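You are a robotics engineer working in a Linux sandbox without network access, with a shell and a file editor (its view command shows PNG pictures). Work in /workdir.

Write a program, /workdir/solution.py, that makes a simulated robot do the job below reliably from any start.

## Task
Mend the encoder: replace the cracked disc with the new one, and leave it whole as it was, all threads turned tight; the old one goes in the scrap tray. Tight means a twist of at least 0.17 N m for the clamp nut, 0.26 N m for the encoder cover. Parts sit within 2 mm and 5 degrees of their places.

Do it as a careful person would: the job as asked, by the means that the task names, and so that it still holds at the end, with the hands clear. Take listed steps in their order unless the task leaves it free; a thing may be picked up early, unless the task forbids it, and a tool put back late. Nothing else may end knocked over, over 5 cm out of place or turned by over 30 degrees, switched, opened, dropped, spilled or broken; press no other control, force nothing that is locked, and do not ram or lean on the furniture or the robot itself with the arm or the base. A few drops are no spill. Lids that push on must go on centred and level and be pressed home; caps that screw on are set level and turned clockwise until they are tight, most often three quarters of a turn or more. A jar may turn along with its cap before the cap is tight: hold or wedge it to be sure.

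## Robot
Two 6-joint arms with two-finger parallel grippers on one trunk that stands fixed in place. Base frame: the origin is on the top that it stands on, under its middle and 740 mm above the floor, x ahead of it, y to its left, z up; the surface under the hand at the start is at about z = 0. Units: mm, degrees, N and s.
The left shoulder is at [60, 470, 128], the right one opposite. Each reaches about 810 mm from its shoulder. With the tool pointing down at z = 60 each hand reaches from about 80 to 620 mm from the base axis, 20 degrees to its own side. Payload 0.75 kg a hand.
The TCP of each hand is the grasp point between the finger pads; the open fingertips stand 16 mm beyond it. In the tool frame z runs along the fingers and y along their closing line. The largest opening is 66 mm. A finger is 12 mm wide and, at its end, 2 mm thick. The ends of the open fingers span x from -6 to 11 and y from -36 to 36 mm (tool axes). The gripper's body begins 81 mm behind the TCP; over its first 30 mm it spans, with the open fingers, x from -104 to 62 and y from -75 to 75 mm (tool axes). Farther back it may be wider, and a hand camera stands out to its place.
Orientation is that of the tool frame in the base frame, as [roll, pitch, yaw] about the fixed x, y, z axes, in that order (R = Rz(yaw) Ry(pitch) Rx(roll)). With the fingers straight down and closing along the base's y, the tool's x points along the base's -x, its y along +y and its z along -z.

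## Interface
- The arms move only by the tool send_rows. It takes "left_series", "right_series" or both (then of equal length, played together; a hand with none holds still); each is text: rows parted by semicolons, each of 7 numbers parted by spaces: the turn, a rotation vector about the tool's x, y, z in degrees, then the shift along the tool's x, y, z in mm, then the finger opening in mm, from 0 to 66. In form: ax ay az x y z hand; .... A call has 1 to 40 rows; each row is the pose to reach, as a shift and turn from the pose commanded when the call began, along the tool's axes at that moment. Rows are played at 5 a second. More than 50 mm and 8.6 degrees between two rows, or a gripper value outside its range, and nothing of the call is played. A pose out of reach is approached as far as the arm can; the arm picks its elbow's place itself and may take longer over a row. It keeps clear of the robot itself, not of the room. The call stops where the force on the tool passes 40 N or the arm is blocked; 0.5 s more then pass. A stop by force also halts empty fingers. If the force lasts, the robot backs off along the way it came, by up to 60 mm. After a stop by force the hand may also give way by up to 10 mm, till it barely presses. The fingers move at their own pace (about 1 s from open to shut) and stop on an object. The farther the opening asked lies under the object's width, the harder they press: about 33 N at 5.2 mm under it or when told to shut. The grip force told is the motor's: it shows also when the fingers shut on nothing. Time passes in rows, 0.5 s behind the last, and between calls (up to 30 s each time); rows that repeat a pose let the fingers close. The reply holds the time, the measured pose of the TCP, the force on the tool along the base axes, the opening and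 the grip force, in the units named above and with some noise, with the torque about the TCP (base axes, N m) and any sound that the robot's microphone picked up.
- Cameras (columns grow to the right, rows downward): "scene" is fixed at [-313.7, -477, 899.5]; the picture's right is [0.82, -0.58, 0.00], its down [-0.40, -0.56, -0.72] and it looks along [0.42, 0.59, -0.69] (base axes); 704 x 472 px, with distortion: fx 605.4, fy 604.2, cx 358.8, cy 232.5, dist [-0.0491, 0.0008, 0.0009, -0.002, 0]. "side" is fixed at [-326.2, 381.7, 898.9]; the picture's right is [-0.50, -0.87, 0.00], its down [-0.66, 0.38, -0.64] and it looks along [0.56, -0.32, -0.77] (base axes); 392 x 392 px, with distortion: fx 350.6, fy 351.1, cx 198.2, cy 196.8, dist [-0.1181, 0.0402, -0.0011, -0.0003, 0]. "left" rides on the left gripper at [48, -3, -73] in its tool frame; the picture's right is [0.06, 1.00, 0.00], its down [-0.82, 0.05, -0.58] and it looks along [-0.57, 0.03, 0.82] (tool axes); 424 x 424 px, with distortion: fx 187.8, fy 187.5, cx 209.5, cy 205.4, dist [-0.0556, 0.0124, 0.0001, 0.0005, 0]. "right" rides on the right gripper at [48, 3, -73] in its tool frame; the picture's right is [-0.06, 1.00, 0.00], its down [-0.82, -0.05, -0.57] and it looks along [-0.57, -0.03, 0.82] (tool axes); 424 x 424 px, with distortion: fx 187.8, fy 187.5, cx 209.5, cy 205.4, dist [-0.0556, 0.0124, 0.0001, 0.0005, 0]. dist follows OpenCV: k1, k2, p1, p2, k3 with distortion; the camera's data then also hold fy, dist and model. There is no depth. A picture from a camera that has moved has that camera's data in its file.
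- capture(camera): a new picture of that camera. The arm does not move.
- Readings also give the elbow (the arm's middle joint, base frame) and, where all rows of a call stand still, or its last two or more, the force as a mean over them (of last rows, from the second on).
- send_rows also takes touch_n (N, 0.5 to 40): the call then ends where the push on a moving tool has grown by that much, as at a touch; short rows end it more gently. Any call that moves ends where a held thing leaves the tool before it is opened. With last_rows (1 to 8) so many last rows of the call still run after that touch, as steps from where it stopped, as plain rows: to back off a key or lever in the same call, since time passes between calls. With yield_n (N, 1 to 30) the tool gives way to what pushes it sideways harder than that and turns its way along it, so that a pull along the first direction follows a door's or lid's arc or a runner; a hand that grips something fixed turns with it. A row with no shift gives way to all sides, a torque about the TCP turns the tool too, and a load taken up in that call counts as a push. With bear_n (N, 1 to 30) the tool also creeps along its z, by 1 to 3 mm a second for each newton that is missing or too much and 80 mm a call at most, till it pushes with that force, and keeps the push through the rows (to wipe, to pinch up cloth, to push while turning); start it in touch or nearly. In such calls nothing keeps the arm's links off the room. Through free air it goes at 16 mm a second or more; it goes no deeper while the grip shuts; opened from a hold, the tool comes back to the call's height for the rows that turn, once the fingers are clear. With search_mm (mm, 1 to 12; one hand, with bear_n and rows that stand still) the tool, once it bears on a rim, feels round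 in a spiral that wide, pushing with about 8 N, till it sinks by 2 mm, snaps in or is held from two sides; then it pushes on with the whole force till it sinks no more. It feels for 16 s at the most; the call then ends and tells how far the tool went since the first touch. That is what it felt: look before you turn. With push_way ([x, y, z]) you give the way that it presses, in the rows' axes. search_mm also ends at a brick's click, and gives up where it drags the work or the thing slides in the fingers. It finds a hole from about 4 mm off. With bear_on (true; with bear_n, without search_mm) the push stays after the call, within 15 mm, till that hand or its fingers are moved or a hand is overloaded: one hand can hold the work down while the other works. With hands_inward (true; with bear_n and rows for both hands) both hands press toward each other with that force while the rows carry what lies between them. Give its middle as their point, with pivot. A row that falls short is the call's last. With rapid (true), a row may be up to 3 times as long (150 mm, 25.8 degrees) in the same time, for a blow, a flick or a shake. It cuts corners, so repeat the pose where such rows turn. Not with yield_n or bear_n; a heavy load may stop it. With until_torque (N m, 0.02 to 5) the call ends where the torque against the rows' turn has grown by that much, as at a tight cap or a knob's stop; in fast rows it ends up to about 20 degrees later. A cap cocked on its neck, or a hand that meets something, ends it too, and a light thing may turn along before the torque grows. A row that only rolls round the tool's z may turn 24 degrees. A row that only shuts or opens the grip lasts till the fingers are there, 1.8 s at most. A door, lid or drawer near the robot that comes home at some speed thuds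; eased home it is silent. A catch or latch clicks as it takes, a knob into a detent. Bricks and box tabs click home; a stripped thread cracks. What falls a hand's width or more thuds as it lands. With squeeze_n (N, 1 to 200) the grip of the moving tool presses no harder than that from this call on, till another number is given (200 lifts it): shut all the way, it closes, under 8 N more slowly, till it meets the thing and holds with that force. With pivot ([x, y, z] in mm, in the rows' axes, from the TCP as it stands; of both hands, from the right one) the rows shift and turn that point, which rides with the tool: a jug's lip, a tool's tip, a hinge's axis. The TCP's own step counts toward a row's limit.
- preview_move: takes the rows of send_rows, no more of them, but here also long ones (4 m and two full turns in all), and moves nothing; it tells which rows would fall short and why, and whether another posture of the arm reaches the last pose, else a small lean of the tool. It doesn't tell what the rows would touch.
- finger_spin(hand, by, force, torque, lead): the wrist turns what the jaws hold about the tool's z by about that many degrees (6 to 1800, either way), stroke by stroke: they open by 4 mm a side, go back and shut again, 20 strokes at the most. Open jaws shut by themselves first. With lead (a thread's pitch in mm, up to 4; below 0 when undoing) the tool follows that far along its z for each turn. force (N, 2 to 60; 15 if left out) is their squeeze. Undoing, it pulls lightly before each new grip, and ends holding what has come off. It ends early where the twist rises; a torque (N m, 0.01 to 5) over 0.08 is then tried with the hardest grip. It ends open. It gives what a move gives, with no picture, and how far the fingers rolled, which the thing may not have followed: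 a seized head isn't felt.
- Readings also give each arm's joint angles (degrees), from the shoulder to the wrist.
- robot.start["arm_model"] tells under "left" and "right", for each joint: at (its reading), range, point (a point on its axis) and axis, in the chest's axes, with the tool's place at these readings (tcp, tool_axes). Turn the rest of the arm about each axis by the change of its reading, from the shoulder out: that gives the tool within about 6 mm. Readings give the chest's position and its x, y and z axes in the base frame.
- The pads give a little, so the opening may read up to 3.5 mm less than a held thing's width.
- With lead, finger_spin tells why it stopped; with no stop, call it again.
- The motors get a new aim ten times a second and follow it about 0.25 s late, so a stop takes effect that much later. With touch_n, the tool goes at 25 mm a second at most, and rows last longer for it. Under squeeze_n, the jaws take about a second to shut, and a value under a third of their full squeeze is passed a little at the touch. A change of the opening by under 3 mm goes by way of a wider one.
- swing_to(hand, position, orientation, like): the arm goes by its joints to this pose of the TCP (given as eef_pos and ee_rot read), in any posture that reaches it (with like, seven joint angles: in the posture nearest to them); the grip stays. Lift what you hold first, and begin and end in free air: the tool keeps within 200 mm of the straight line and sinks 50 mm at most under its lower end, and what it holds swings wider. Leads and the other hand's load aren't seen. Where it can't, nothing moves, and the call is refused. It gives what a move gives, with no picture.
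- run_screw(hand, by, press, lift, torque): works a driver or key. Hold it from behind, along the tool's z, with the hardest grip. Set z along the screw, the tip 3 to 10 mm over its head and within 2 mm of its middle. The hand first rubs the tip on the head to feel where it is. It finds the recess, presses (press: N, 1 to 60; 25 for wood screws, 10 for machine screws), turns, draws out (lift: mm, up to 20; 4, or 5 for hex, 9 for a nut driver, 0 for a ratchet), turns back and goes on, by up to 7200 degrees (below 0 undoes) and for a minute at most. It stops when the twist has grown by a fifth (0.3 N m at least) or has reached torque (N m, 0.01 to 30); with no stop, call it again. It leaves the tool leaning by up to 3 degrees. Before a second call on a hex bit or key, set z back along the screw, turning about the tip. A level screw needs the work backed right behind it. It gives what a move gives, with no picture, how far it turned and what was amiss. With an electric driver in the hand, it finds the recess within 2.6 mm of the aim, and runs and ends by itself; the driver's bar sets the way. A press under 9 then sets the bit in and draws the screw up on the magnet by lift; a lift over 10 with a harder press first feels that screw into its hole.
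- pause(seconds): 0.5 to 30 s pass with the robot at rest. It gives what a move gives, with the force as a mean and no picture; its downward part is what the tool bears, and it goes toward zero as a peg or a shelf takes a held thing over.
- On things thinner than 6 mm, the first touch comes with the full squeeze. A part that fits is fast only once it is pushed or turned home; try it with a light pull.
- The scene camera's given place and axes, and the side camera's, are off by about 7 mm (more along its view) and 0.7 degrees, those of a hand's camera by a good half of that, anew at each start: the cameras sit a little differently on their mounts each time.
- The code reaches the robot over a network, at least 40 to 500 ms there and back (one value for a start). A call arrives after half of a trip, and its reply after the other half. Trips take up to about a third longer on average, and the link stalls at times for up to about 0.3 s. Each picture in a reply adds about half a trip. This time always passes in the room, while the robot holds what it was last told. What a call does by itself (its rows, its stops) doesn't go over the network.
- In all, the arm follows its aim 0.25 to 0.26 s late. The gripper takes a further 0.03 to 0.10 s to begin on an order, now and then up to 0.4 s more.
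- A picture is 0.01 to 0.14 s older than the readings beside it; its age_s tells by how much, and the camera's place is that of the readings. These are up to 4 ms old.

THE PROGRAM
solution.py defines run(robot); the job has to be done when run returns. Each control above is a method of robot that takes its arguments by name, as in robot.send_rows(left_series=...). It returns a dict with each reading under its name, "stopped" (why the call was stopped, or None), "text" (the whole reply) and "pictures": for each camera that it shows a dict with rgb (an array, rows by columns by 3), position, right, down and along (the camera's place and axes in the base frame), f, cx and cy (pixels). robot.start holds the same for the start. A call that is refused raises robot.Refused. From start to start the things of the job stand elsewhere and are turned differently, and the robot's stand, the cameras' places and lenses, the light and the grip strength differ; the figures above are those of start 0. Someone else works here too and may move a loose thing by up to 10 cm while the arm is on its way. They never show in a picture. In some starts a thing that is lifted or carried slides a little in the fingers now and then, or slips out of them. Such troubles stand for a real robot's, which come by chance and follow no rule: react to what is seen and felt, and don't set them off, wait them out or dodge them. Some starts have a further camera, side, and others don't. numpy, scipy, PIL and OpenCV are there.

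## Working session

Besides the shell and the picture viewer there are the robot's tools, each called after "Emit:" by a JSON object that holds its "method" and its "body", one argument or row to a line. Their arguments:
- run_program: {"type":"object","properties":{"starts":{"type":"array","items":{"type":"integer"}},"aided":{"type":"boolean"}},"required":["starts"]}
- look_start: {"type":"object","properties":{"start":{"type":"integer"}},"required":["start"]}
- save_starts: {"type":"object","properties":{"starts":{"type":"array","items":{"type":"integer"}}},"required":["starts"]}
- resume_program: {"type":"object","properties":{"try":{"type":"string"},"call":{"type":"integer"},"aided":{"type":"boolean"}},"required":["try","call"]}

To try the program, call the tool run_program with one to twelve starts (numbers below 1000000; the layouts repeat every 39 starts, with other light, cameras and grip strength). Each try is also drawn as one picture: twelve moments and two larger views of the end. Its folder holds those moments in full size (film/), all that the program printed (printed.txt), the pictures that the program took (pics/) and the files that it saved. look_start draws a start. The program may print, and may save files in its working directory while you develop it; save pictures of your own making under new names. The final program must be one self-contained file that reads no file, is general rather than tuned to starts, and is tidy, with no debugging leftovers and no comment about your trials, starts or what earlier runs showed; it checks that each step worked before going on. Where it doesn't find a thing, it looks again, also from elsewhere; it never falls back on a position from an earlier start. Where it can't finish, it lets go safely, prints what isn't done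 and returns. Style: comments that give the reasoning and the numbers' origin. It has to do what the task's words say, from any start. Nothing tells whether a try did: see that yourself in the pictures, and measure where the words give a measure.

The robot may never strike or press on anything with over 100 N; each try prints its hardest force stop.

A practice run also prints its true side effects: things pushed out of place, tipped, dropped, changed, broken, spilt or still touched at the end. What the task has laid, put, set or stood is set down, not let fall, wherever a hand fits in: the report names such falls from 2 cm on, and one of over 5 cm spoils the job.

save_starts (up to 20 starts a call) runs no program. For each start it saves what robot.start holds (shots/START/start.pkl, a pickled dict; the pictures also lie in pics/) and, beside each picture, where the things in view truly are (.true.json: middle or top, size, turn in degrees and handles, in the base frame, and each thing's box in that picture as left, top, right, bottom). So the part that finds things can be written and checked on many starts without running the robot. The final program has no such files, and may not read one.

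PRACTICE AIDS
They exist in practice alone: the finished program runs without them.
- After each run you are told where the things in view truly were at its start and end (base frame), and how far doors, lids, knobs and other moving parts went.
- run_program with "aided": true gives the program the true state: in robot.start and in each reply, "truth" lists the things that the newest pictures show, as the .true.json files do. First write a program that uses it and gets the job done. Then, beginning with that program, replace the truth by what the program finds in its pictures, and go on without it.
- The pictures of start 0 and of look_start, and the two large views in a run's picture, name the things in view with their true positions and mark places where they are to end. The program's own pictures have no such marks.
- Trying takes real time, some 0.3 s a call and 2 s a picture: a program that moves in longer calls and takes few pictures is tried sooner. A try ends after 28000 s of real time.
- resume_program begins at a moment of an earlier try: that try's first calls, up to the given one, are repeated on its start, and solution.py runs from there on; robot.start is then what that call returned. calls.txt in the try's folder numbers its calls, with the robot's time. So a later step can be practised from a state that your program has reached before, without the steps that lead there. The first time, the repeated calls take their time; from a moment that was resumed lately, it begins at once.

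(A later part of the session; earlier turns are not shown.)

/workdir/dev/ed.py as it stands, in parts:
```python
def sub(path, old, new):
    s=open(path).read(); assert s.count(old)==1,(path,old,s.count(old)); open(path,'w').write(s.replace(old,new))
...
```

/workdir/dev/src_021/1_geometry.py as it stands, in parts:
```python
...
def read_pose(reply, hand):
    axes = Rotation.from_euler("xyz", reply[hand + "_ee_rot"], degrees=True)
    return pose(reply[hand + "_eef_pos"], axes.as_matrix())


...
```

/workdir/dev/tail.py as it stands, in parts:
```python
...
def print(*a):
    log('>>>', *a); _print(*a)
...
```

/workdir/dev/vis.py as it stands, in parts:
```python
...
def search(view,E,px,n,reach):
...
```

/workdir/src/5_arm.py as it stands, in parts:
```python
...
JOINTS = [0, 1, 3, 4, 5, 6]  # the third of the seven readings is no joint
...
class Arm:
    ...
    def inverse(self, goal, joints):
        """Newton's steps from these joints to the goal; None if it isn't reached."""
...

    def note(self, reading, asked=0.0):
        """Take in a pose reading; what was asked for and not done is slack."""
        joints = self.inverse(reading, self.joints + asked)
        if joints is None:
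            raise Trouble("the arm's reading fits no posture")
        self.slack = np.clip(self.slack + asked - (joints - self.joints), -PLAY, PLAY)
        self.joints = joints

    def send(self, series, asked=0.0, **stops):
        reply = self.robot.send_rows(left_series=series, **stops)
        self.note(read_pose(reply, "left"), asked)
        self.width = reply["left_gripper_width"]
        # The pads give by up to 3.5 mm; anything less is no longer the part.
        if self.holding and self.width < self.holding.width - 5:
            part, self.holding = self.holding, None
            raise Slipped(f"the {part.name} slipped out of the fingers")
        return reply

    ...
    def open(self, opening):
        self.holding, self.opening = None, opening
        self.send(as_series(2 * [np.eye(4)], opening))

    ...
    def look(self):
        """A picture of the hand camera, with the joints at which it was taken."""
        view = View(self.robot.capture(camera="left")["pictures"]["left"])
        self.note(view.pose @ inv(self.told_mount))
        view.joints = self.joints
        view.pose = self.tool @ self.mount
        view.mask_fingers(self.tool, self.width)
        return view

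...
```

```bash
cd /workdir && cat dev/tail.py dev/off.py dev/res.py dev/ed.py dev/mk.sh dev/lg.sh; ls runs | tail -12; W=220 dev/lg.sh 025_start12 'tighten' | head -40
```

```text
# ======================= development tail =======================
import os, pickle, sys, time, traceback
np.set_printoptions(precision=2, suppress=True, linewidth=220)
_LOG = []
_N = dict(call=0, pic=0, t=0.0)
_TRUTH = {}
_JOB = []
def log(*a):
    _LOG.append(' '.join(str(x) for x in a))
_names = {id(HOUSING): 'HOUS', id(COVER_SHAPE): 'COVER', id(NUT_SHAPE): 'NUT', id(NEW_DISC_SHAPE): 'DISC', id(OLD_DISC_SHAPE): 'OLD', id(CLOSED_ENCODER): 'CLOSED'}
_locate = locate
_FITS = []
def locate(view, shape, guesses, span, doubt, axes=np.eye(3), covered_by=()):
    frame, match = _locate(view, shape, guesses, span, doubt, axes, covered_by)
    name = _names.get(id(shape), 'FING')
    log(f"   fit p{_N['pic']} {sys._getframe(1).f_code.co_name} {name} m={match:.2f} at", frame[:3, 3], 'd', (frame[:3, 3] - guesses[0][:3, 3]) @ axes, 'rot', rotvec(frame[:3, :3] @ guesses[0][:3, :3].T) @ axes, f'tilt {tilt(frame):.1f}')
    try:
        e, px, _ = seen_edges(view, shape, frame, covered_by, 4)
        px = px[sample(view.open, px) > .5]
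        _FITS.append(dict(pic=view.number if hasattr(view, 'number') else _N['pic'], name=name, match=match, px=px, frame=frame, cam=view.pose.copy(), who=sys._getframe(1).f_code.co_name, guess=guesses[0]))
    except Exception as ex:
        pass
    return frame, match
_look = Arm.look
def look(self):
    v = _look(self); v.number = _N['pic']
    _VIEWS[_N['pic']] = dict(pose=v.pose.copy(), tool=self.tool, width=self.width, joints=self.joints)
    return v
_VIEWS = {}
_PICS = {}
Arm.look = look
class Spy:
    def __init__(s, robot):
        s._r = robot; s.start = robot.start; s.Refused = robot.Refused
    def __getattr__(s, name):
        f = getattr(s._r, name)
        def g(**kw):
            _N['call'] += 1
            r = f(**kw)
            who = '/'.join(sys._getframe(k).f_code.co_name for k in (4, 3, 2) if k < len(traceback.extract_stack()))
            t = r.get('truth')
            if t:
                for x in (t['things'] if isinstance(t, dict) else t):
                    if any(k in x['name'] for k in ('disc', 'clamp nut', 'encoder cover', 'scrap tray')) and 'centre' in x and (x['name'] not in _TRUTH or norm(np.subtract(x['centre'], _TRUTH[x['name']]['centre'])) > .9 or x['yaw'] != _TRUTH[x['name']]['yaw']):
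                        log('   truth', x['name'], x.get('centre'), 'tilt', x.get('tilt'), 'yaw', x.get('yaw'))
                    _TRUTH[x['name']] = x
            if name == 'capture':
                _N['pic'] += 1
                _PICS[_N['pic']] = r['pictures'][kw['camera']]
            elif name == 'preview_move':
                if 'fall short' in r['text']: log(f"c{_N['call']} preview", r['text'][:160].replace('\n', ' '))
            else:
                _N['t'] = r.get('time')
                extra = [l for l in r['text'].split('\n') if not l.startswith(('left_', 'right_', 'chest', 'time', 'left joints allow', 'truth'))]
                ser = kw.get('left_series', '')
                log(f"c{_N['call']} t{r.get('time')} {who} n{ser.count(';') + 1} [{ser.split(';')[-1]}]", {k: v for k, v in kw.items() if 'series' not in k} or '', r.get('left_eef_pos'), 'q6', r['left_joint angles'][6], 'F', r.get('left_contact_force'), 'Mz', r['left_moment'][2], 'w', r.get('left_gripper_width'), r.get('left_gripper_force'), r.get('stopped') or '', [x[:150] for x in extra] or '')
            return r
        return g
_move = Arm.move
def move(self, goal, within=6.0):
    n = _N['call']; _move(self, goal, within)
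    m = inv(goal) @ self.tool
    if _N['call'] > n: log('      move miss', m[:3, 3], f'tilt {tilt(m):.2f} within', within)
Arm.move = move
_PARTS = {p.name: p for p in (COVER, NUT, OLD_DISC, NEW_DISC)}
_SNAP = {}
def _snap(job):
    import copy
    a = {k: v for k, v in job.arm.__dict__.items() if k != 'robot'}; a['holding'] = a['holding'] and a['holding'].name
    s = {k: v for k, v in job.scene.__dict__.items() if k != 'arm'}
    for k in 'fitted', 'lying': s[k] = {p.name: v for p, v in s[k].items()}
    s['bare'] = None if s['bare'] is None else np.packbits(s['bare'])
    _SNAP[_N['call']] = copy.deepcopy((a, s))
def _restore(robot, state):
    a, s = state; job = Job.__new__(Job); job.robot = robot; job.failed_rolls = []
    job.arm = Arm.__new__(Arm); job.arm.__dict__.update(a); job.arm.robot = robot; job.arm.holding = _PARTS.get(a['holding'])
    job.scene = Scene(job.arm); job.scene.__dict__.update(s)
    for k in 'fitted', 'lying': setattr(job.scene, k, {_PARTS[p]: v for p, v in s[k].items()})
    job.scene.bare = np.unpackbits(s['bare'])[:GRID[..., 0].size].reshape(GRID.shape[:2]).astype(bool)
    return job
for _k in ('pick_up', 'turn_up', 'set_aside', 'fetch', 'set_down', 'put_on', 'screw_home', 'tighten', 'unscrew', 'lift', 'get_ready', 'scrap', 'back_off'):
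    def _wrap(k, f):
        def g(self, *a):
            log(f'=== {k}', *[x.name if isinstance(x, Part) else (x[:3, 3] if isinstance(x, np.ndarray) else '' if isinstance(x, list) else x) for x in a], f"(call {_N['call']})")
            if not _JOB: _JOB.append(self)
            _snap(self)
            return f(self, *a)
        return g
    if hasattr(Job, _k): setattr(Job, _k, _wrap(_k, getattr(Job, _k)))
_sf = Scene.measure_height
def measure_height(self, view, part, *a):
    r = _sf(self, view, part, *a); log(f'      height {part.name} {self.fitted[part]:.2f}', r); return r
Scene.measure_height = measure_height
_sh = Scene.see_held
def see_held(self, view, *a):
    n, k = len(_LOG), len(_FITS); r = _sh(self, view, *a)
    fs = _FITS[k:]; ms = ' '.join(f"{f['match']:.2f}" for f in fs); del _LOG[n:]
    if fs: _FITS[k:] = [min(fs, key=lambda f: norm(f['frame'] - self.arm.tool @ self.in_hand))]
    log(f"      in hand p{_N['pic']} {self.arm.holding.name}", r, self.in_hand[:3, 3], rotvec(untwisted(self.in_hand @ FLIP, np.eye(4))[:3, :3]), ms); return r
Scene.see_held = see_held
_sp = Scene.spot
def spot(self, view, part, *a):
    n, k = len(_LOG), len(_FITS); r = _sp(self, view, part, *a)
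    fs = sorted(_FITS[k:], key=lambda f: -f['match']); del _LOG[n:]; _FITS[k:] = fs[:2]
    log(f"   spot p{getattr(view, 'number', '?')} {part.name}", r and (f'{r[1]:.2f}', r[0][:3, 3], r[0][:3, 2]), [(round(f['match'], 2), int(tilt(f['frame'])), f['frame'][:2, 3].round()) for f in fs[:4]]); return r
Scene.spot = spot
_sv = Scene.survey
def survey(self):
    _sv(self); log('   offsets', self.arm.offsets, 'stand', self.stand[:3, 3], 'leaflet', None if self.leaflet is None else (self.leaflet[:3, 3], heading(self.leaflet[:, 0])), 'tray', self.tray, 'carrier', self.carrier, 'lying', {p.name: f[:3, 3] for p, f in self.lying.items()})
Scene.survey = survey
_ft = Scene.find_tray
def find_tray(self):
    _ft(self); log('   tray', self.tray)
Scene.find_tray = find_tray
_print = print
def print(*a):
    log('>>>', *a); _print(*a)
_run = run
def run(robot):
    t = time.process_time()
    try:
        _run(Spy(robot))
    except Exception:
        print(traceback.format_exc()[-900:])
    finally:
        _print('calls', _N['call'], 'pics', _N['pic'], 'time', _N['t'], 'cpu', round(time.process_time() - t))
        open('log.txt', 'w').write('\n'.join(_LOG) + '\n')
        j = _JOB[0] if _JOB else None
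        pickle.dump(dict(snap=_SNAP, fits=_FITS, views=_VIEWS, pics=_PICS, start=robot.start, bare=j and j.scene.bare, mount=j and j.arm.mount, offsets=j and j.arm.offsets), open('dbg.pkl', 'wb'))
"""offline helpers"""
import pickle,sys,glob,numpy as np
src=''.join(open(f).read() for f in sorted(glob.glob('/workdir/src/[1-7]_*.py')))
exec(src)
np.set_printoptions(precision=2, suppress=True, linewidth=200)
def load(run):
    return pickle.load(open(f'/workdir/runs/{run}/dbg.pkl','rb'))
def view_of(D,n):
    v=View(D['pics'][n]); r=D['views'][n]; v.pose=r['pose'].copy(); v.mask_fingers(r['tool'],r['width']); v.tool=r['tool']; return v
PARTS=dict(COVER=COVER,NUT=NUT,DISC=NEW_DISC,OLD=OLD_DISC)
"""res.py RUN CALL 'python statements using job' : build a solution that goes on from a snapshot"""
import sys,pickle,base64,zlib,subprocess,textwrap
run,call,body=sys.argv[1],int(sys.argv[2]),sys.argv[3]
D=pickle.load(open(f'/workdir/runs/{run}/dbg.pkl','rb'))
if call not in D['snap']: sys.exit(str(sorted(D['snap'])))
b=base64.b64encode(zlib.compress(pickle.dumps(D['snap'][call]))).decode()
open('/workdir/dev/x_res.py','w').write(f'''
import base64, zlib
def _run(robot):
    job = _restore(robot, pickle.loads(zlib.decompress(base64.b64decode("{b}")))); arm, scene = job.arm, job.scene
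    _JOB.append(job)
'''+textwrap.indent(body,'    ')+'\n')
subprocess.run(['/workdir/dev/mk.sh','dev/x_res.py'])
def sub(path, old, new):
    s=open(path).read(); assert s.count(old)==1,(path,old,s.count(old)); open(path,'w').write(s.replace(old,new))
def between(path, a, b, new):
    s=open(path).read(); i=s.index(a); j=s.index(b,i); open(path,'w').write(s[:i]+new+s[j:])
g='src/1_geometry.py'; h='src/2_shapes.py'; v='src/3_vision.py'; t='src/4_table.py'; a='src/5_arm.py'; c='src/6_scene.py'; j='src/7_job.py'
#!/bin/bash
cd /workdir
if [ "$1" = final ]; then cat src/[1-7]_*.py > solution.py; else cat src/[1-7]_*.py dev/tail.py $1 > solution.py; fi
python -c "import ast;ast.parse(open('solution.py').read())" && python -m pyflakes solution.py 2>/dev/null; wc -l solution.py
#!/bin/bash
# lg.sh RUN FROM-PATTERN [TO-PATTERN] : condensed log
sed -n "/$2/,/${3:-XXXXX}/p" /workdir/runs/$1/log.txt | sed -e 's/ 0\.000/ 0/g' -e 's/stopped in row/STOP/' -e 's/(left hand): the force on the tool/force/' -e 's/\/send n/ n/' | cut -c1-${W:-220}
023_start7
023_start8
023_start9
024_start4
025_start1
025_start10
025_start11
025_start12
025_start13
025_start14
025_start3
025_start6
=== tighten clamp nut (call 283)
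c284 t469.9 surround_fitted/open n2 [0.000 0 0 0 0 0 40.000]  [172.2, 136.6, 104.2] q6 47.2 F [0.6, -2.2, 0.4] Mz -0.05 w 40.4 0.0  
>>> Mishap: -405.761 is not a number from -400 to 400.
=== back_off (call 285)
c286 t471.2 back_off/open n2 [0.000 0 0 0 0 0 56.400]  [172.5, 136.8, 104.2] q6 47.2 F [0.2, -0.5, 0.8] Mz 0.0 w 56.4 0.0  
c287 t475.0 back_off/go n40 [0.560 -0.719 -0.338 -0.506 -2.100 -51.876 56.400]  [173.9, 137.3, 120.5] q6 175.1 F [-0.1, 0.5, -2.3] Mz -0.1 w 56.4 0.1  ['left hand out of reach, approached as far as the arm can: row 16 (r
>>> Mishap: the arm can't reach there.
=== back_off (call 287)
c288 t476.2 back_off/open n2 [0.000 0 0 0 0 0 66.000]  [174.4, 137.1, 121.4] q6 175.1 F [-0.2, -0.9, -2.0] Mz 0.02 w 66.0 0.1  
>>> Mishap: the arm can't reach there.
=== back_off (call 288)
c289 t477.2 back_off/open n2 [0.000 0 0 0 0 0 66.000]  [174.5, 137.1, 121.6] q6 175.1 F [-0.5, -1.6, -1.1] Mz -0.03 w 66.0 0.0  
>>> Mishap: the arm can't reach there.
=== back_off (call 289)
c290 t478.2 back_off/open n2 [0.000 0 0 0 0 0 66.000]  [174.6, 137.0, 121.8] q6 175.1 F [0.0, -1.7, -1.7] Mz -0.04 w 66.0 0.1  
>>> Mishap: the arm can't reach there.
=== back_off (call 290)
c291 t479.2 back_off/open n2 [0.000 0 0 0 0 0 66.000]  [174.7, 136.9, 121.8] q6 175.1 F [-0.5, -1.3, -2.5] Mz -0.01 w 66.0 0.1  
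>>> Mishap: the arm can't reach there.
=== back_off (call 291)
c292 t480.3 back_off/open n2 [0.000 0 0 0 0 0 66.000]  [174.8, 136.8, 122.0] q6 175.1 F [1.0, -0.2, -1.6] Mz -0.02 w 66.0 0.0  
>>> Mishap: the arm can't reach there.
=== back_off (call 292)
c293 t481.3 back_off/open n2 [0.000 0 0 0 0 0 66.000]  [174.9, 136.7, 122.2] q6 175.2 F [-0.7, 0.7, -2.0] Mz -0.04 w 66.0 0.0  
>>> Mishap: the arm can't reach there.
=== back_off (call 293)
c294 t482.3 back_off/open n2 [0.000 0 0 0 0 0 66.000]  [175.0, 136.6, 122.4] q6 175.3 F [1.4, -0.4, -1.5] Mz -0.08 w 66.0 0.0  
>>> Mishap: the arm can't reach there.
=== back_off (call 294)
c295 t483.3 back_off/open n2 [0.000 0 0 0 0 0 66.000]  [175.1, 136.5, 122.6] q6 175.3 F [0.4, 0.0, -1.5] Mz -0.06 w 66.0 0.1  
>>> Mishap: the arm can't reach there.
=== back_off (call 295)
c296 t484.3 back_off/open n2 [0.000 0 0 0 0 0 66.000]  [175.1, 136.4, 122.7] q6 175.3 F [0.1, -1.0, -2.6] Mz -0.06 w 66.0 0.2  
>>> Mishap: the arm can't reach there.
=== back_off (call 296)
c297 t485.3 back_off/open n2 [0.000 0 0 0 0 0 66.000]  [175.1, 136.4, 122.9] q6 175.3 F [0.2, -0.3, -1.7] Mz -0.04 w 66.0 0.0  
>>> Mishap: the arm can't reach there.
=== back_off (call 297)
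c298 t486.3 back_off/open n2 [0.000 0 0 0 0 0 66.000]  [175.3, 136.3, 122.9] q6 175.3 F [-0.4, -0.4, -1.7] Mz -0.04 w 66.0 0.1  
>>> Mishap: the arm can't reach there.
```

```bash
cd /workdir && python - <<'E'
exec(open('dev/ed.py').read())
sub(a,'''    def note(self, reading, asked=0.0):
        """Take in a pose reading; what was asked for and not done is slack."""
        joints = self.inverse(reading, self.joints + asked)
''','''    def note(self, reading, near, asked=0.0):
        """Take in a pose reading; what was asked for and not done is slack.

        The pose is read more finely than the joints, which only tell the posture.
        """
        joints = self.inverse(reading, near)
''')
sub(a,'''        self.note(read_pose(reply, "left"), asked)''','''        self.note(read_pose(reply, "left"), np.array(reply["left_joint angles"])[JOINTS], asked)''')
sub(a,'''        self.note(view.pose @ inv(self.told_mount))''','''        self.note(view.pose @ inv(self.told_mount), self.joints)''')
E
grep -n "wasn't on its seat" -B25 runs/025_start6/log.txt | cut -c1-230 | tail -45
```

```text
682-c382 t764.7 unscrew/close_on/send n3 [0.000 0.000 0.000 0.000 0.000 0.000 0.000]  [180.8, 148.5, 109.6] q6 -150.2 F [-2.3, 0.9, 0.7] Mz -0.01 w 23.8 33.2  
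683-   truth clamp nut [175.0, 140.0, 100.0] tilt 0 yaw -32.0
684-c383 t768.6 unscrew/roll/send n15 [0 0 -300.000 0 0 -1.042 0.0]  [181.4, 148.9, 110.5] q6 149.0 F [-1.3, 0.0, -3.7] Mz -0.08 w 23.8 33.1  
685-c384 t770.3 unscrew/go/send n4 [0.216 0.340 -0.021 0.296 -0.414 -8.571 0.000]  [181.3, 148.9, 110.6] q6 149.5 F [0.1, -3.5, -19.4] Mz -0.12 w 23.8 32.8  
686-c385 t772.0 unscrew/go/send n4 [-0.854 -1.424 0.023 -3.412 2.185 14.872 0.000]  [181.5, 149.0, 110.6] q6 149.5 F [1.0, -3.2, 2.2] Mz -0.04 w 23.8 33.3  
687-c386 t773.5 surround_fitted/open/send n2 [0.000 0.000 0.000 0.000 0.000 0.000 40.000]  [181.6, 149.6, 110.1] q6 149.6 F [1.0, -1.1, 1.8] Mz -0.02 w 39.8 0.0  
688-c387 t777.4 surround_fitted/roll/send n15 [0 0 299.597 0 0 -0.000 40]  [182.4, 150.3, 109.2] q6 -149.0 F [-0.2, -1.3, 0.5] Mz 0.03 w 39.8 0.0  
689-   fit p74 see_encoder HOUS m=0.98 at [184.54 138.49   0.17] d [-0.27  0.07  0.02] rot [-0.    0.24  0.11] tilt 0.2
690-   fit p74 measure_height NUT m=0.86 at [184.78 138.79  91.05] d [-0.15  0.29 -0.09] rot [-0.27 -0.06 -0.  ] tilt 0.3
691-      height clamp nut 90.88 True
692-c389 t779.5 move/go/send n3 [-0.224 0.775 2.010 2.304 5.109 -2.089 40.000]  [182.3, 149.8, 109.1] q6 -150.3 F [-0.8, 3.2, -0.5] Mz 0.07 w 39.8 0.0  
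693-c390 t781.0 move/go/send n3 [-0.168 -0.427 -0.397 -4.870 -1.045 1.189 40.000]  [181.1, 148.9, 108.8] q6 -150.8 F [0.3, -2.7, 0.8] Mz 0.05 w 39.8 0.1  
694-      move miss [0.64 0.28 0.17] tilt 0.16 within 1.2
695-c391 t782.9 unscrew/close_on/send n3 [0.000 0.000 0.000 0.000 0.000 0.000 0.000]  [180.9, 149.0, 108.6] q6 -150.7 F [2.8, -4.8, 1.5] Mz 0.0 w 23.5 32.7  
696-   truth clamp nut [175.0, 140.0, 101.0] tilt 1 yaw -93.0
697-c392 t786.9 unscrew/roll/send n15 [0 0 -300.000 0 0 -1.042 0.0]  [181.1, 149.4, 109.2] q6 148.4 F [1.5, -1.3, 0.6] Mz -0.07 w 23.5 33.3  
698-   truth clamp nut [174.0, 141.0, 105.0] tilt 1 yaw -92.0
699-c393 t788.6 unscrew/go/send n4 [0.530 0.870 -0.003 2.808 -1.753 -11.106 0.000]  [180.7, 149.8, 113.2] q6 149.1 F [0.1, 0.6, -3.6] Mz -0.04 w 23.5 32.8  
700-=== lift clamp nut [ 0.   0.  18.5] (call 393)
701-   truth clamp nut [174.0, 141.0, 121.0] tilt 1 yaw -92.0
702-c394 t790.7 lift/go/send n6 [-0.060 -0.175 -0.108 -1.115 0.583 -16.615 0.000]  [180.3, 149.7, 129.5] q6 149.1 F [0.0, 0.3, -3.3] Mz -0.04 w 23.5 32.6  
703-   truth clamp nut [174.0, 142.0, 164.0] tilt 1 yaw -92.0
704-c395 t792.4 move/go/send n4 [0.057 -0.016 -0.272 -1.770 0.966 -39.929 0.000]  [180.1, 150.5, 171.6] q6 149.5 F [0.0, 0.1, -3.2] Mz -0.08 w 23.5 33.2  
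705-      move miss [-0.93  0.45 -2.36] tilt 0.02 within 6.0
706-      in hand p75 clamp nut True [ 0.25  0.03 18.72] [0.12 0.11 0.  ] 0.76 0.84 0.72 0.49 0.56 0.60 0.37 0.47 0.28 0.74 0.82 0.72 0.40 0.52
707:>>> Mishap: the clamp nut wasn't on its seat.
```

```bash
cd /workdir && cat src/2_shapes.py src/3_vision.py
```

```text
# ------------------------------------------------------------------ shapes

# An edge is looked for in one of two layers of a picture: its brightness, or
# red less blue, in which the orange cover and the brass nut stand out.
LIGHT, WARM = 0, 1


@dataclass(frozen=True)
class Shape:
    """A thing's edges, and the cylinders of it that hide what lies behind.

    Each edge ends with its layer and a sign: +1 where the layer is higher on
    the inner side, -1 where it is lower, 0 where that depends on the light.
    """
    solids: tuple = ()  # radius, foot, top
    rings: tuple = ()   # radius, height, ...
    walls: tuple = ()   # radius, foot, top, ...: a cylinder's two sides as seen
    lines: tuple = ()   # one end, other end, outward direction, ...

    def carrying(self, other, height):
        """This shape with a round one standing on its axis."""
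        return Shape(
            self.solids + tuple((r, a + height, b + height) for r, a, b in other.solids),
            self.rings + tuple((r, z + height, *rest) for r, z, *rest in other.rings),
            self.walls + tuple((r, a + height, b + height, *rest)
                               for r, a, b, *rest in other.walls),
            self.lines)

    def hides(self, points, eye, margin):
        """Which lines of sight pass through the solids, grown by `margin`."""
        sight = eye - points
        rise = np.where(abs(sight[:, 2]) < 1e-6, 1e-6, sight[:, 2])
        nearest = -(points[:, :2] * sight[:, :2]).sum(1) / ((sight[:, :2] ** 2).sum(1) + 1e-9)
        hidden = np.zeros(len(points), bool)
        for radius, foot, top in self.solids:
            ends = (np.array([[foot - margin], [top + margin]]) - points[:, 2]) / rise
            first, last = np.clip(np.sort(ends, 0), 0, 1)
            at = points + np.clip(nearest, first, last)[:, None] * sight
            hidden |= (last > first) & (norm(at[:, :2], axis=1) < radius + margin)
        return hidden

    def outline(self, eye, gap):
        """Points `gap` apart on the edges that `eye` sees.

        Columns: place (3), along the edge (3), outward (3), layer, sign.
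        """
        rows = []

        def add(points, along, outward, *kind):
            rows.append(np.hstack([points] + [np.broadcast_to(v, (len(points), np.shape(v)[-1]))
                                              for v in (along, outward, kind)]))

        def add_line(a, b, outward, *kind):
            a, b = np.array(a, float), np.array(b, float)
            seen_length = norm(np.cross(b - a, unit(eye - a)))
            add(np.linspace(a, b, int(seen_length / gap) + 3)[1:-1], unit(b - a), outward, *kind)

        for radius, z, *kind in self.rings:
            angles = np.linspace(0, 2 * np.pi, max(16, int(2 * np.pi * radius / gap)), False)
            outward = np.c_[np.cos(angles), np.sin(angles), 0 * angles]
            add(radius * outward + (0, 0, z), np.cross((0, 0, 1), outward), outward, *kind)
        for radius, foot, top, *kind in self.walls:
            if norm(eye[:2]) > 1.1 * radius:
                spread = np.degrees(np.arccos(radius / norm(eye[:2])))
                for angle in heading(eye) - spread, heading(eye) + spread:
                    outward = rotation((0, 0, angle))[:, 0]
                    add_line(radius * outward + (0, 0, foot), radius * outward + (0, 0, top),
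                             outward, *kind)
        for line in self.lines:
            add_line(*line)
        edges = np.vstack(rows)
        return edges[~self.hides(edges[:, :3], eye, -0.2)]


# The sizes below are measured on the things themselves, from pictures taken
# all round them; the cover's 79 mm and the disc's 60 mm set the scale.
PLATE = 62.2  # half the side of the encoder's base plate
HOUSING = Shape(  # plate, black body with its lip, bright flange
    solids=((48.9, 5.7, 44.7), (49.9, 40, 44.7), (42.8, 44.7, 53.5)),
    rings=((48.9, 5.7, LIGHT, -1), (49.9, 44.7, LIGHT, -1),
           (42.8, 44.7, LIGHT, 1), (42.8, 53.5, LIGHT, 1)),
    walls=((48.9, 5.7, 40, LIGHT, -1),),
    lines=tuple((*apply(turn(z=side), [(PLATE, -PLATE, 5.7), (PLATE, PLATE, 5.7), (1, 0, 0)]),
                 LIGHT, 1) for side in (0, 90, 180, 270)))
BOARD = Shape(solids=((35, 53.5, 63), (4, 63, 100)))  # cover's thread with the board, shaft
COVER_SHAPE = Shape(  # skirt and knob
    solids=((39.5, 0, 25.8), (23.7, 25.8, 56)),
    rings=((39.5, 0.3, WARM, 1), (39.5, 25.8, WARM, 1), (23.7, 56, WARM, 1)),
    walls=((39.5, 0, 25.8, WARM, 1), (23.7, 25.8, 56, WARM, 1)))
NUT_SHAPE = Shape(  # knurled head on a narrow collar, and both ends of the bore
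    solids=((7, 0, 8.2), (12, 8.2, 19)),
    rings=((12, 19, WARM, 1), (12, 8.2, WARM, 1), (4.55, 19, LIGHT, -1),
           (7, 0, WARM, 1), (4.55, 0, LIGHT, -1)),
    walls=((12, 8.2, 19, WARM, 1), (7, 0, 8.2, WARM, 1)))
NEW_DISC_SHAPE = Shape(  # white rim, both ends of the dark slits, hub and bore
    solids=((30, 0, 3), (10.5, 3, 16)),
    rings=((30, 3, LIGHT, 1), (28.8, 3, LIGHT, -1), (22.4, 3, LIGHT, 1),
           (10.5, 16, LIGHT, 0), (4.5, 16, LIGHT, -1)))
OLD_DISC_SHAPE = Shape(  # the same, but brown round its grey hub
    solids=NEW_DISC_SHAPE.solids,
    rings=((30, 3, WARM, 0), (22.4, 3, WARM, 1), (10.5, 3, WARM, -1),
           (10.5, 16, LIGHT, 0), (4.5, 16, LIGHT, -1)))

# A finger's outline as its camera sees it, in tool axes, with y counted from
# the pad: up the front ridge, the two corners of the tip, up the back edge.
FINGER = np.array([(12.65, 12.0, -8.1), (8.0, 2.0, 15.6), (8.0, 0.1, 15.6),
                   (-1.7, 0.0, 15.1), (-18.2, 4.5, -28.9)])
TIP = 15.5  # how far the tips stand beyond the TCP
PAD_MIDDLE = 3.0  # the tips' middle lies this far off the roll axis, along x


def finger_corners(opening):
    return [(FINGER + (0, opening / 2, 0)) * (1, side, 1) for side in (1, -1)]


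def finger_shape(opening):
    lines = []
    for corners in finger_corners(opening):
        inward = (0, -np.sign(corners[0, 1]), 0)
        lines += [(corners[0], corners[1], (1, 0, 0), LIGHT, -1),
                  (corners[2], corners[3], inward, LIGHT, -1),
                  (corners[3], corners[4], inward, LIGHT, -1)]
    return Shape(lines=tuple(lines))


@dataclass(frozen=True)
class Part:
    name: str
    shape: Shape
    width: float        # across the place where it is gripped
    grip: float         # the TCP's height over its foot when it is gripped
    waist: float        # the height over its foot at which the pads then press
    seat: float         # its foot's height over the table when it is home
    entry: float        # its foot's height where it first meets shaft or thread
    loose: float        # its foot's height when it has slid on as far as it goes
    pitch: float = 0.0
    tight: float = 0.0  # N m, from the task
    warm: bool = True   # orange, brass or brown, as against white

    @property
    def threaded(self):
        return self.pitch > 0

    @property
    def radius(self):
        return max(radius for radius, _, _ in self.shape.solids)

    @property
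    def height(self):
        return max(top for _, _, top in self.shape.solids)

    @property
    def opening(self):
        """Leaves 8 mm of air a side, and keeps the tips within a disc's rim."""
        return min(self.width + 16, 66)


# The grips leave the tips 7 mm over the cover's shoulder, 3 mm over the nut's
# foot and 3 mm over a disc's face, so that they drag on nothing.
COVER = Part("cover", COVER_SHAPE, 47.4, 48.5, 44.5, 54, 62, 58.7, pitch=1.5, tight=0.26)
NUT = Part("clamp nut", NUT_SHAPE, 24, 18.5, 13.6, 84, 98, 91.7, pitch=1.25, tight=0.17)
OLD_DISC = Part("old disc", OLD_DISC_SHAPE, 21, 21.5, 11, 68, 98, 68)
NEW_DISC = Part("new disc", NEW_DISC_SHAPE, 21, 21.5, 11, 68, 98, 68, warm=False)
CLOSED_ENCODER = HOUSING.carrying(COVER_SHAPE, COVER.seat)


# ------------------------------------------------------ poses from pictures

class View:
    """A picture with its camera. `pose` is the camera's, and may be bettered."""

    def __init__(self, picture):
        rgb = np.asarray(picture["rgb"], np.float32)
        # The exposure differs, so the bulk of the picture is brought to one level.
        self.rgb = rgb * (150 / max(float(np.percentile(rgb.mean(2), 65)), 30))
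        self.layers = [cv2.GaussianBlur(layer, (0, 0), 0.6) for layer in
                       (self.rgb.mean(2), self.rgb[..., 0] - self.rgb[..., 2])]
        self.focal = np.array([picture["f"], picture.get("fy", picture["f"])])
        self.centre = np.array([picture["cx"], picture["cy"]])
        self.dist = picture.get("dist", (0, 0, 0, 0, 0))
        axes = np.array([picture["right"], picture["down"], picture["along"]]).T
        self.pose = pose(picture["position"], Rotation.from_matrix(axes).as_matrix())
        self.open = np.zeros(rgb.shape[:2], np.float32)  # 1 where the room shows
        self.open[3:-3, 3:-3] = 1

    def project(self, points):
        local = (points - self.pose[:3, 3]) @ self.pose[:3, :3]
        # Far outside the picture the lens formula folds back, hence the clip.
        x, y = (np.clip(local[..., k] / np.maximum(local[..., 2], 1e-3), -2, 2) for k in (0, 1))
        k1, k2, p1, p2, k3 = self.dist
        r2 = x * x + y * y
        scale = 1 + r2 * (k1 + r2 * (k2 + r2 * k3))
        return np.stack([x * scale + 2 * p1 * x * y + p2 * (r2 + 2 * x * x),
                         y * scale + p1 * (r2 + 2 * y * y) + 2 * p2 * x * y],
                        -1) * self.focal + self.centre

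    def pixel_size(self, frame):
        return norm(frame[:3, 3] - self.pose[:3, 3]) / self.focal[0]

    def mask(self, shape, frame):
        """Blank out what a round thing hides."""
        circle = rotation(np.outer(np.arange(0, 360, 15), (0, 0, 1)))[:, :, 0]
        for radius, foot, top in shape.solids:
            ends = np.vstack([(radius + 2) * circle + (0, 0, z) for z in (foot, top)])
            pixels = np.int32(self.project(apply(frame, ends)))
            cv2.fillConvexPoly(self.open, cv2.convexHull(pixels), 0)

    def mask_fingers(self, tool, opening):
        """Blank out a wedge from each fingertip to the picture's border."""
        for corners in finger_corners(opening):
            wedge = self.project(apply(tool, corners))
            wedge[0] += 20 * (wedge[0] - wedge[1])
            wedge[4] += 20 * (wedge[4] - wedge[3])
            wedge = [np.round(wedge).astype(np.int32)]
            cv2.fillPoly(self.open, wedge, 0)
            cv2.polylines(self.open, wedge, True, 0, 6)


def sample(image, pixels):
    flat = np.ascontiguousarray(pixels, np.float32).reshape(len(pixels), -1, 2)
    values = cv2.remap(image, flat, None, cv2.INTER_LINEAR, borderMode=cv2.BORDER_REPLICATE)
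    return values.reshape(pixels.shape[:-1] + image.shape[2:])


def sample_layers(view, edges, pixels):
    """Each edge point's own layer at its pixels (points x ... x 2)."""
    values = np.zeros(pixels.shape[:-1])
    for number, layer in enumerate(view.layers):
        own = edges[:, 9] == number
        if own.any():
            values[own] = sample(layer, pixels[own])
    return values


def signed(fall, edges):
    return np.where(edges[:, 10:] == 0, abs(fall), fall * edges[:, 10:])


def seen_edges(view, shape, frame, covered_by, gap):
    """The outline in sight, `gap` pixels apart, with its pixels and normals."""
    eye = view.pose[:3, 3]
    edges = shape.outline(apply(inv(frame), eye), gap * view.pixel_size(frame))
    for other, at in covered_by:
        edges = edges[~other.hides(apply(inv(at) @ frame, edges[:, :3]), apply(inv(at), eye), 1.5)]
    pixels, along, outward = (view.project(apply(frame, edges[:, :3] + nudge))
                              for nudge in (0, 0.1 * edges[:, 3:6], 0.1 * edges[:, 6:9]))
    normals = unit(along - pixels)[:, ::-1] * (1, -1)
    normals[((outward - pixels) * normals).sum(1) < 0] *= -1
    return edges, pixels, normals


def scan(view, shape, frame, span, axes, covered_by):
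    """Shift the shape over a grid of +-span along axes, to where most edges show."""
    edges, _, normals = seen_edges(view, shape, frame, covered_by, 5)
    if len(edges) < 8:
        return frame
    # Steps of 1.3 pixels cannot jump an edge; a shift along z shows less.
    steps = 1.3 * view.pixel_size(frame) * np.array([1, 1, 2.5])
    lines = [step * np.arange(-(far // step), far // step + 1) for far, step in zip(span, steps)]
    shifts = np.stack(np.meshgrid(*lines), -1).reshape(-1, 3) @ axes.T
    pixels = view.project(apply(frame, edges[:, :3])[:, None] + shifts)
    across = 1.5 * normals[:, None]
    fall = np.maximum(signed(sample_layers(view, edges, pixels - across)
                             - sample_layers(view, edges, pixels + across), edges), 0)
    # Each point's say levels off, so a few hard edges don't outvote the rest.
    score = (fall / (fall + 25) * sample(view.open, pixels)).sum(0)
    return shift(*shifts[score.argmax()]) @ frame


def nearest_edges(view, edges, pixels, normals, reach):
    """How far along its normal each point finds an edge, and how strong a one."""
    offsets = np.arange(-reach - 1.5, reach + 1.6, 0.5)
    # Averaging along the edge blurs the disc's slits into one dark band.
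    beside = np.array([-1.5, -0.5, 0.5, 1.5])[:, None] * (normals[:, ::-1] * (1, -1))[:, None]
    lines = pixels[:, None] + offsets[:, None] * normals[:, None]
    profile = sample_layers(view, edges, lines[:, :, None] + beside[:, None]).mean(2)
    fall = signed(profile[:, :-4] - profile[:, 4:], edges)
    before, here, after, offsets = fall[:, :-2], fall[:, 1:-1], fall[:, 2:], offsets[3:-3]
    strength = np.where((here >= before) & (here > after), np.maximum(here, 0), 0)
    best = np.arange(len(edges)), (strength ** 0.5 * (1 - 0.4 * (offsets / reach) ** 2)).argmax(1)
    # The top of the parabola through three samples gives fractions of a pixel.
    fine = 0.25 * (before - after) / np.minimum(before - 2 * here + after, -1e-6)
    return offsets[best[1]] + np.clip(fine[best], -0.25, 0.25), strength[best]


def refine(view, shape, frame, expected, doubt, axes, covered_by):
    """Pull the outline onto the picture's edges, held to the expected pose.

    Returns the pose, and the share of the outline that then lies on an edge.
    """
    hold = np.array(doubt, float) ** -2
    for reach in 4, 3, 2, 2, 1.5:
        edges, pixels, normals = seen_edges(view, shape, frame, covered_by, 2.4)
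        shown = sample(view.open, pixels) > 0.5 if len(edges) else np.zeros(0, bool)
        if shown.sum() < 20:
            return frame, 0.0
        edges, pixels, normals = edges[shown], pixels[shown], normals[shown]
        offsets, strength = nearest_edges(view, edges, pixels, normals, reach)
        found = pixels + offsets[:, None] * normals
        for step in range(4):
            points = apply(frame, edges[:, :3])
            pixels = view.project(points)
            miss = ((found - pixels) * normals).sum(1)
            by_shift = np.stack([((view.project(points + 0.1 * axis) - pixels) * normals).sum(1)
                                 for axis in axes.T], 1) / 0.1
            by_turn = np.radians(np.cross((points - frame[:3, 3]) @ axes, by_shift))
            slope = np.c_[by_shift, by_turn]
            # Faint edges may be grain, and far ones some other thing's.
            tolerance = max(0.4, 0.3 * reach * 0.8 ** step)
            weight = 2 * np.clip((strength - 5) / 25, 0, 1) / (1 + (miss / tolerance) ** 2) ** 2
            astray = np.r_[(expected[:3, 3] - frame[:3, 3]) @ axes,
                           rotvec(expected[:3, :3] @ frame[:3, :3].T) @ axes]
            change = np.linalg.solve(slope.T @ (slope * weight[:, None]) + np.diag(hold),
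                                     slope.T @ (weight * miss) + hold * astray)
            frame = pose(frame[:3, 3] + axes @ change[:3],
                         rotation(axes @ change[3:]) @ frame[:3, :3])
    return frame, float(np.mean((abs(miss) < 0.8) & (strength > 8)))


def locate(view, shape, guesses, span, doubt, axes=np.eye(3), covered_by=()):
    """The best fit from any of the guesses, the first being the expected pose.

    `span` is how far to search and `doubt` how unsure that pose is (three
    shifts, three turns), both along `axes`. Returns the pose and its match.
    """
    return max((refine(view, shape, scan(view, shape, guess, span, axes, covered_by),
                       guesses[0], doubt, axes, covered_by) for guess in guesses),
               key=lambda fit: fit[1])


def looks_warm(view, part, frame):
    """Whether a ring on the part is coloured; a highlight may bleach some of it."""
    radius, z = (0.35 * part.width, part.waist) if part.threaded else (17, 3)
    ring = [apply(frame @ turn(z=angle), (radius, 0, z)) for angle in range(0, 360, 10)]
    pixels = view.project(np.array(ring))
    light, warm = (sample(layer, pixels) for layer in view.layers)
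    return np.percentile(warm / (light + 10), 85) > 0.42
```

```bash
cd /workdir && grep -n "=== tighten\|=== fetch clamp\|=== screw_home" runs/025_start6/log.txt; awk '/=== screw_home clamp/{f=1} f{print} /=== unscrew/{if(f)exit}' runs/025_start6/log.txt | cut -c1-200 | grep -v "move/go\|move miss\|see_encoder" | tail -60
```

```text
116:=== fetch clamp nut (call 66)
382:=== fetch clamp nut (call 210)
462:=== screw_home clamp nut (call 250)
545:=== tighten clamp nut (call 300)
595:=== fetch clamp nut (call 331)
709:=== fetch clamp nut (call 396)
743:=== screw_home clamp nut (call 410)
815:=== tighten clamp nut (call 452)
935:=== screw_home cover (call 516)
977:=== tighten cover (call 542)
   fit p62 measure_height NUT m=0.83 at [185.86 138.69  85.01] d [-0.06  0.33 -0.24] rot [-0.27  0.06  0.  ] tilt 0.3
      height clamp nut 84.76 True
c293 t584.2 screw_home/close_on/send n3 [0.000 0.000 0.000 0.000 0.000 0.000 0.000]  [181.6, 149.9, 102.7] q6 149.5 F [-1.6, 3.8, -0.6] Mz 0.0 w 23.7 32.9  
   truth clamp nut [175.0, 140.0, 94.0] tilt 0 yaw -162.0
c294 t588.8 screw_home/roll/send n15 [0 0 300.000 0 0 1.042 0.0] {'until_torque': 0.15} [180.0, 149.2, 101.9] q6 -149.2 F [-1.0, 3.7, 2.9] Mz 0.1 w 23.7 33.1  
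   truth clamp nut [175.0, 140.0, 94.0] tilt 0 yaw -163.0
c295 t590.8 surround_fitted/open/send n2 [0.000 0.000 0.000 0.000 0.000 0.000 40.000]  [180.1, 149.3, 101.9] q6 -149.7 F [0.0, 1.8, -1.0] Mz -0.02 w 39.7 0.0  
c296 t594.7 surround_fitted/roll/send n15 [0 0 -299.712 0 0 -0.000 40]  [181.1, 147.2, 101.6] q6 149.1 F [0.6, -1.4, 0.2] Mz -0.05 w 39.7 0.0  
   fit p63 measure_height NUT m=0.86 at [185.91 138.54  84.34] d [-0.08  0.22 -0.01] rot [-0.23  0.14  0.  ] tilt 0.4
      height clamp nut 83.99 True
   truth clamp nut [175.0, 140.0, 94.0] tilt 0 yaw -162.0
c299 t598.8 screw_home/close_on/send n3 [0.000 0.000 0.000 0.000 0.000 0.000 0.000]  [181.6, 150.4, 102.5] q6 150.0 F [1.4, -6.0, 0.2] Mz -0.13 w 23.7 33.2  
   truth clamp nut [175.0, 140.0, 93.0] tilt 0 yaw 126.0
c300 t601.7 screw_home/roll/send n15 [0 0 300.000 0 0 1.042 0.0] {'until_torque': 0.15} [183.4, 148.5, 102.4] q6 69.9 F [0.4, 0.2, 0.1] Mz -0.17 w 23.5 33.3 stopped in row 5 (left hand): the torque gr
=== tighten clamp nut (call 300)
c301 t603.2 surround_fitted/open/send n2 [0.000 0.000 0.000 0.000 0.000 0.000 40.000]  [183.4, 148.5, 102.4] q6 70.2 F [0.1, -1.0, -0.1] Mz -0.05 w 39.5 0.0  
c302 t605.3 surround_fitted/roll/send n19 [0 0 -379.776 0 0 -0.000 40]  [183.4, 148.2, 102.4] q6 175.2 F [0.0, -1.2, 0.7] Mz -0.06 w 39.5 0.0  ['left hand out of reach, approached as far as the arm ca
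   fit p64 measure_height NUT m=0.86 at [185.61 138.65  84.16] d [-0.14  0.2   0.01] rot [-0.34 -0.03 -0.  ] tilt 0.3
      height clamp nut 83.99 True
c307 t615.8 step/roll/send n4 [0 0 4.000 0 0 -0.000 40]  [180.5, 150.1, 102.2] q6 85.0 F [0.7, -2.8, -0.4] Mz 0.06 w 39.5 0.1  
c308 t617.5 step/roll/send n4 [0 0 4.000 0 0 -0.000 40]  [180.9, 150.1, 102.3] q6 81.1 F [1.9, -4.2, -0.2] Mz 0.03 w 39.5 0.0  
c309 t619.2 step/roll/send n4 [0 0 4.000 0 0 -0.000 40]  [181.0, 151.0, 102.0] q6 77.4 F [1.2, -2.4, -1.0] Mz 0.06 w 39.5 0.1  
c310 t621.0 step/roll/send n4 [0 0 4.000 0 0 -0.000 40]  [180.5, 150.9, 102.1] q6 73.5 F [0.7, -2.9, -0.7] Mz 0.05 w 39.5 0.0  
c311 t622.7 tighten/close_on/send n3 [0.000 0.000 0.000 0.000 0.000 0.000 0.000]  [180.4, 148.4, 103.0] q6 73.5 F [2.4, -6.8, -0.1] Mz 0.16 w 23.5 33.0  
   truth clamp nut [175.0, 140.0, 93.0] tilt 0 yaw 123.0
c312 t624.5 step/roll/send n4 [0 0 4.000 0 0 -0.000 0.0]  [180.2, 148.4, 103.0] q6 69.7 F [0.0, -2.9, 0.6] Mz 0.14 w 23.5 33.0  
   truth clamp nut [175.0, 140.0, 93.0] tilt 0 yaw 121.0
c313 t626.2 step/roll/send n4 [0 0 4.000 0 0 -0.000 0.0]  [180.2, 148.5, 103.0] q6 65.8 F [0.9, -5.8, -0.8] Mz 0.22 w 23.5 32.9  
   truth clamp nut [175.0, 140.0, 93.0] tilt 0 yaw 119.0
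c314 t627.9 step/roll/send n4 [0 0 4.000 0 0 -0.000 0.0]  [180.0, 148.5, 103.0] q6 61.7 F [-0.1, -2.6, -0.5] Mz 0.23 w 23.5 32.7  
   truth clamp nut [175.0, 140.0, 93.0] tilt 0 yaw 117.0
c315 t629.6 step/roll/send n4 [0 0 4.000 0 0 -0.000 0.0]  [180.2, 148.6, 103.0] q6 57.8 F [1.2, -5.2, 1.1] Mz 0.3 w 23.5 33.0  
   truth clamp nut [175.0, 140.0, 93.0] tilt 0 yaw 116.0
c316 t631.3 step/roll/send n4 [0 0 4.000 0 0 -0.000 0.0]  [180.6, 148.6, 103.0] q6 53.8 F [1.9, -6.2, 0.0] Mz 0.23 w 23.4 32.8  
c317 t632.9 step/roll/send n4 [0 0 4.000 0 0 -0.000 0.0]  [180.7, 148.6, 103.0] q6 49.6 F [0.5, -3.3, -0.2] Mz 0.2 w 23.7 33.2  
   truth new disc [175.0, 140.0, 76.0] tilt 0 yaw 122.0
c318 t634.7 step/roll/send n4 [0 0 4.000 0 0 -0.000 0.0]  [180.1, 148.9, 103.1] q6 45.5 F [-0.4, -2.4, 0.4] Mz 0.21 w 23.4 33.4  
c319 t636.4 step/roll/send n4 [0 0 4.000 0 0 -0.000 0.0]  [180.3, 148.8, 103.1] q6 41.5 F [0.6, -3.9, 0.5] Mz 0.23 w 23.5 32.6  
   truth clamp nut [175.0, 140.0, 93.0] tilt 0 yaw 115.0
c320 t638.1 step/roll/send n4 [0 0 4.000 0 0 -0.000 0.0]  [180.3, 148.9, 103.1] q6 37.8 F [0.4, -4.6, 0.4] Mz 0.3 w 23.5 33.4  
c321 t639.8 step/roll/send n4 [0 0 4.000 0 0 -0.000 0.0]  [180.4, 149.3, 103.1] q6 33.7 F [-0.4, -5.0, -0.9] Mz 0.31 w 23.7 33.4  
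   truth clamp nut [175.0, 140.0, 93.0] tilt 0 yaw 114.0
c322 t641.5 step/roll/send n4 [0 0 4.000 0 0 -0.000 0.0]  [180.0, 149.8, 103.1] q6 29.8 F [-1.1, -4.9, 0.6] Mz 0.32 w 23.7 33.6  
c323 t643.2 step/roll/send n4 [0 0 4.000 0 0 -0.000 0.0]  [179.3, 150.3, 103.2] q6 25.7 F [0.0, -1.9, 0.0] Mz 0.22 w 23.5 33.0  
c324 t645.0 step/roll/send n4 [0 0 4.000 0 0 -0.000 0.0]  [178.8, 150.9, 103.4] q6 21.5 F [-0.3, -0.5, 0.8] Mz 0.26 w 23.4 33.5  
   truth clamp nut [175.0, 140.0, 93.0] tilt 0 yaw 113.0
c325 t646.7 step/roll/send n4 [0 0 4.000 0 0 -0.000 0.0]  [178.7, 151.7, 103.1] q6 17.6 F [-2.1, 1.2, 1.2] Mz 0.34 w 23.2 32.7  
c326 t648.4 step/roll/send n4 [0 0 4.000 0 0 -0.000 0.0]  [178.4, 152.4, 103.3] q6 13.9 F [-2.0, 2.1, 0.9] Mz 0.29 w 23.2 32.3  
   truth clamp nut [175.0, 140.0, 93.0] tilt 0 yaw 112.0
c327 t650.1 step/roll/send n4 [0 0 4.000 0 0 -0.000 0.0]  [178.3, 153.1, 103.3] q6 9.8 F [-0.6, 1.4, 3.3] Mz 0.42 w 22.7 33.1  
   truth new disc [175.0, 140.0, 76.0] tilt 0 yaw 121.0
   truth clamp nut [175.0, 140.0, 93.0] tilt 0 yaw 110.0
c328 t651.9 step/roll/send n4 [0 0 4.000 0 0 -0.000 0.0]  [178.4, 153.8, 103.2] q6 5.9 F [-1.4, 1.1, 4.0] Mz 0.33 w 22.6 33.1  
>>> The clamp nut is turned to 0.29 N m.
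c329 t654.0 let_go/open/send n2 [0.000 0.000 0.000 0.000 0.000 0.000 40.000]  [178.3, 154.0, 103.3] q6 5.8 F [0.1, 0.4, -0.1] Mz 0.01 w 39.5 0.0  
c330 t656.3 let_go/go/send n7 [-0.109 -0.691 -0.491 0.777 2.984 -50.417 40.000]  [180.2, 152.1, 148.4] q6 5.4 F [-0.7, -0.1, -2.9] Mz 0.07 w 39.5 0.1  
   fit p65 measure_height NUT m=0.82 at [184.4  137.4   85.31] d [-0.13  0.23  1.91] rot [-0.22 -0.06  0.  ] tilt 0.5
      height clamp nut 85.90 True
=== fetch clamp nut (call 331)
=== unscrew clamp nut (call 331)
```

```bash
cd /workdir && ls runs/025_start6; cat runs/025_start6/printed.txt; grep -h "turned to" runs/02[3-5]*/printed.txt | sort | uniq -c; cat dev/sum.py
```

```text
calls.txt
dbg.pkl
film
film.png
log.txt
pics
printed.txt
solution.py
The clamp nut is turned to 0.29 N m.
Mishap: the clamp nut wasn't on its seat.
The clamp nut is turned to 0.25 N m.
The cover is turned to 0.44 N m.
Done.
calls 560 pics 105 time 1110.2 cpu 23
      2 The clamp nut is turned to 0.25 N m.
      1 The clamp nut is turned to 0.26 N m.
      1 The clamp nut is turned to 0.28 N m.
      2 The clamp nut is turned to 0.29 N m.
      1 The clamp nut is turned to 0.31 N m.
      2 The clamp nut is turned to 0.33 N m.
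      1 The clamp nut is turned to 0.37 N m.
      1 The cover is turned to 0.42 N m.
      2 The cover is turned to 0.43 N m.
      1 The cover is turned to 0.44 N m.
      2 The cover is turned to 0.46 N m.
      1 The cover is turned to 0.48 N m.
"""sum.py RUNNO : one line per start"""
import sys,glob,re
for d in sorted(glob.glob(f'/workdir/runs/{sys.argv[1]}_start*'),key=lambda s:int(s.split('start')[-1])):
    p=open(d+'/printed.txt').read().strip().split('\n')
    print(d.split('/')[-1], ' | '.join(x.replace('Mishap: the ','').replace('The ','').replace(' is turned to','') for x in p)[:700])
```

```bash
cd /workdir && for r in 025_start1 025_start13 025_start14 023_start7; do echo $r; awk '/=== tighten/{f=1} f{print} /turned to/{f=0}' runs/$r/log.txt | python3 -c "
import sys,re
out=[]
for l in sys.stdin:
    if l.startswith('==='): out.append('\n'+l.strip()+':')
    m=re.search(r'(step|close_on).*Mz (\S+) w',l)
    if m: out.append(('C' if m.group(1)!='step' else '')+m.group(2))
    m=re.search(r'truth (clamp nut|encoder cover).*yaw (\S+)',l)
    if m: out.append('['+m.group(2)+']')
    if 'turned to' in l: out.append(l.strip())
print(' '.join(out))
"; done
```

```text
025_start1

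=== tighten clamp nut (call 295): 0.11 0.07 0.07 0.08 C0.07 [123.0] 0.16 [120.0] 0.22 [118.0] 0.24 [116.0] 0.24 [114.0] 0.22 0.31 [113.0] 0.28 0.29 0.27 [112.0] 0.31 0.38 [111.0] 0.38 >>> The clamp nut is turned to 0.31 N m. 
=== tighten cover (call 401): 0.07 0.08 0.09 0.07 C0.22 [7.0] 0.41 [3.0] 0.5 [-1.0] 0.55 >>> The cover is turned to 0.42 N m.
025_start13

=== tighten clamp nut (call 302): 0.04 0.03 0.06 0.06 C0.15 [132.0] 0.19 [129.0] 0.24 [128.0] 0.24 0.23 0.21 [127.0] 0.31 0.33 [126.0] 0.33 >>> The clamp nut is turned to 0.28 N m. 
=== tighten cover (call 388): 0.03 0.02 0.07 0.04 C0.07 [30.0] 0.54 [26.0] 0.52 >>> The cover is turned to 0.48 N m.
025_start14

=== tighten clamp nut (call 304): 0.05 0.03 0.03 0.05 C0.08 [131.0] 0.19 [128.0] 0.19 [126.0] 0.22 0.2 [125.0] 0.22 0.16 [124.0] 0.24 0.28 [123.0] 0.32 0.15 [122.0] 0.29 0.28 0.29 [121.0] 0.29 [120.0] 0.27 >>> The clamp nut is turned to 0.25 N m. 
=== tighten cover (call 395): [34.0] 0.05 0.06 0.07 0.06 C0.22 [30.0] 0.52 [27.0] 0.57 >>> The cover is turned to 0.46 N m.
023_start7

=== tighten clamp nut (call 283): 0.09 0.1 0.07 0.02 C0.08 0.2 [144.0] 0.29 0.3 [143.0] 0.4 0.26 0.39 [142.0] 0.34 >>> The clamp nut is turned to 0.33 N m. 
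=== tighten cover (call 382): 0.05 0.1 0.12 0.04 C0.03 [78.0] 0.47 [75.0] 0.52 [70.0] 0.56 >>> The cover is turned to 0.43 N m.
```

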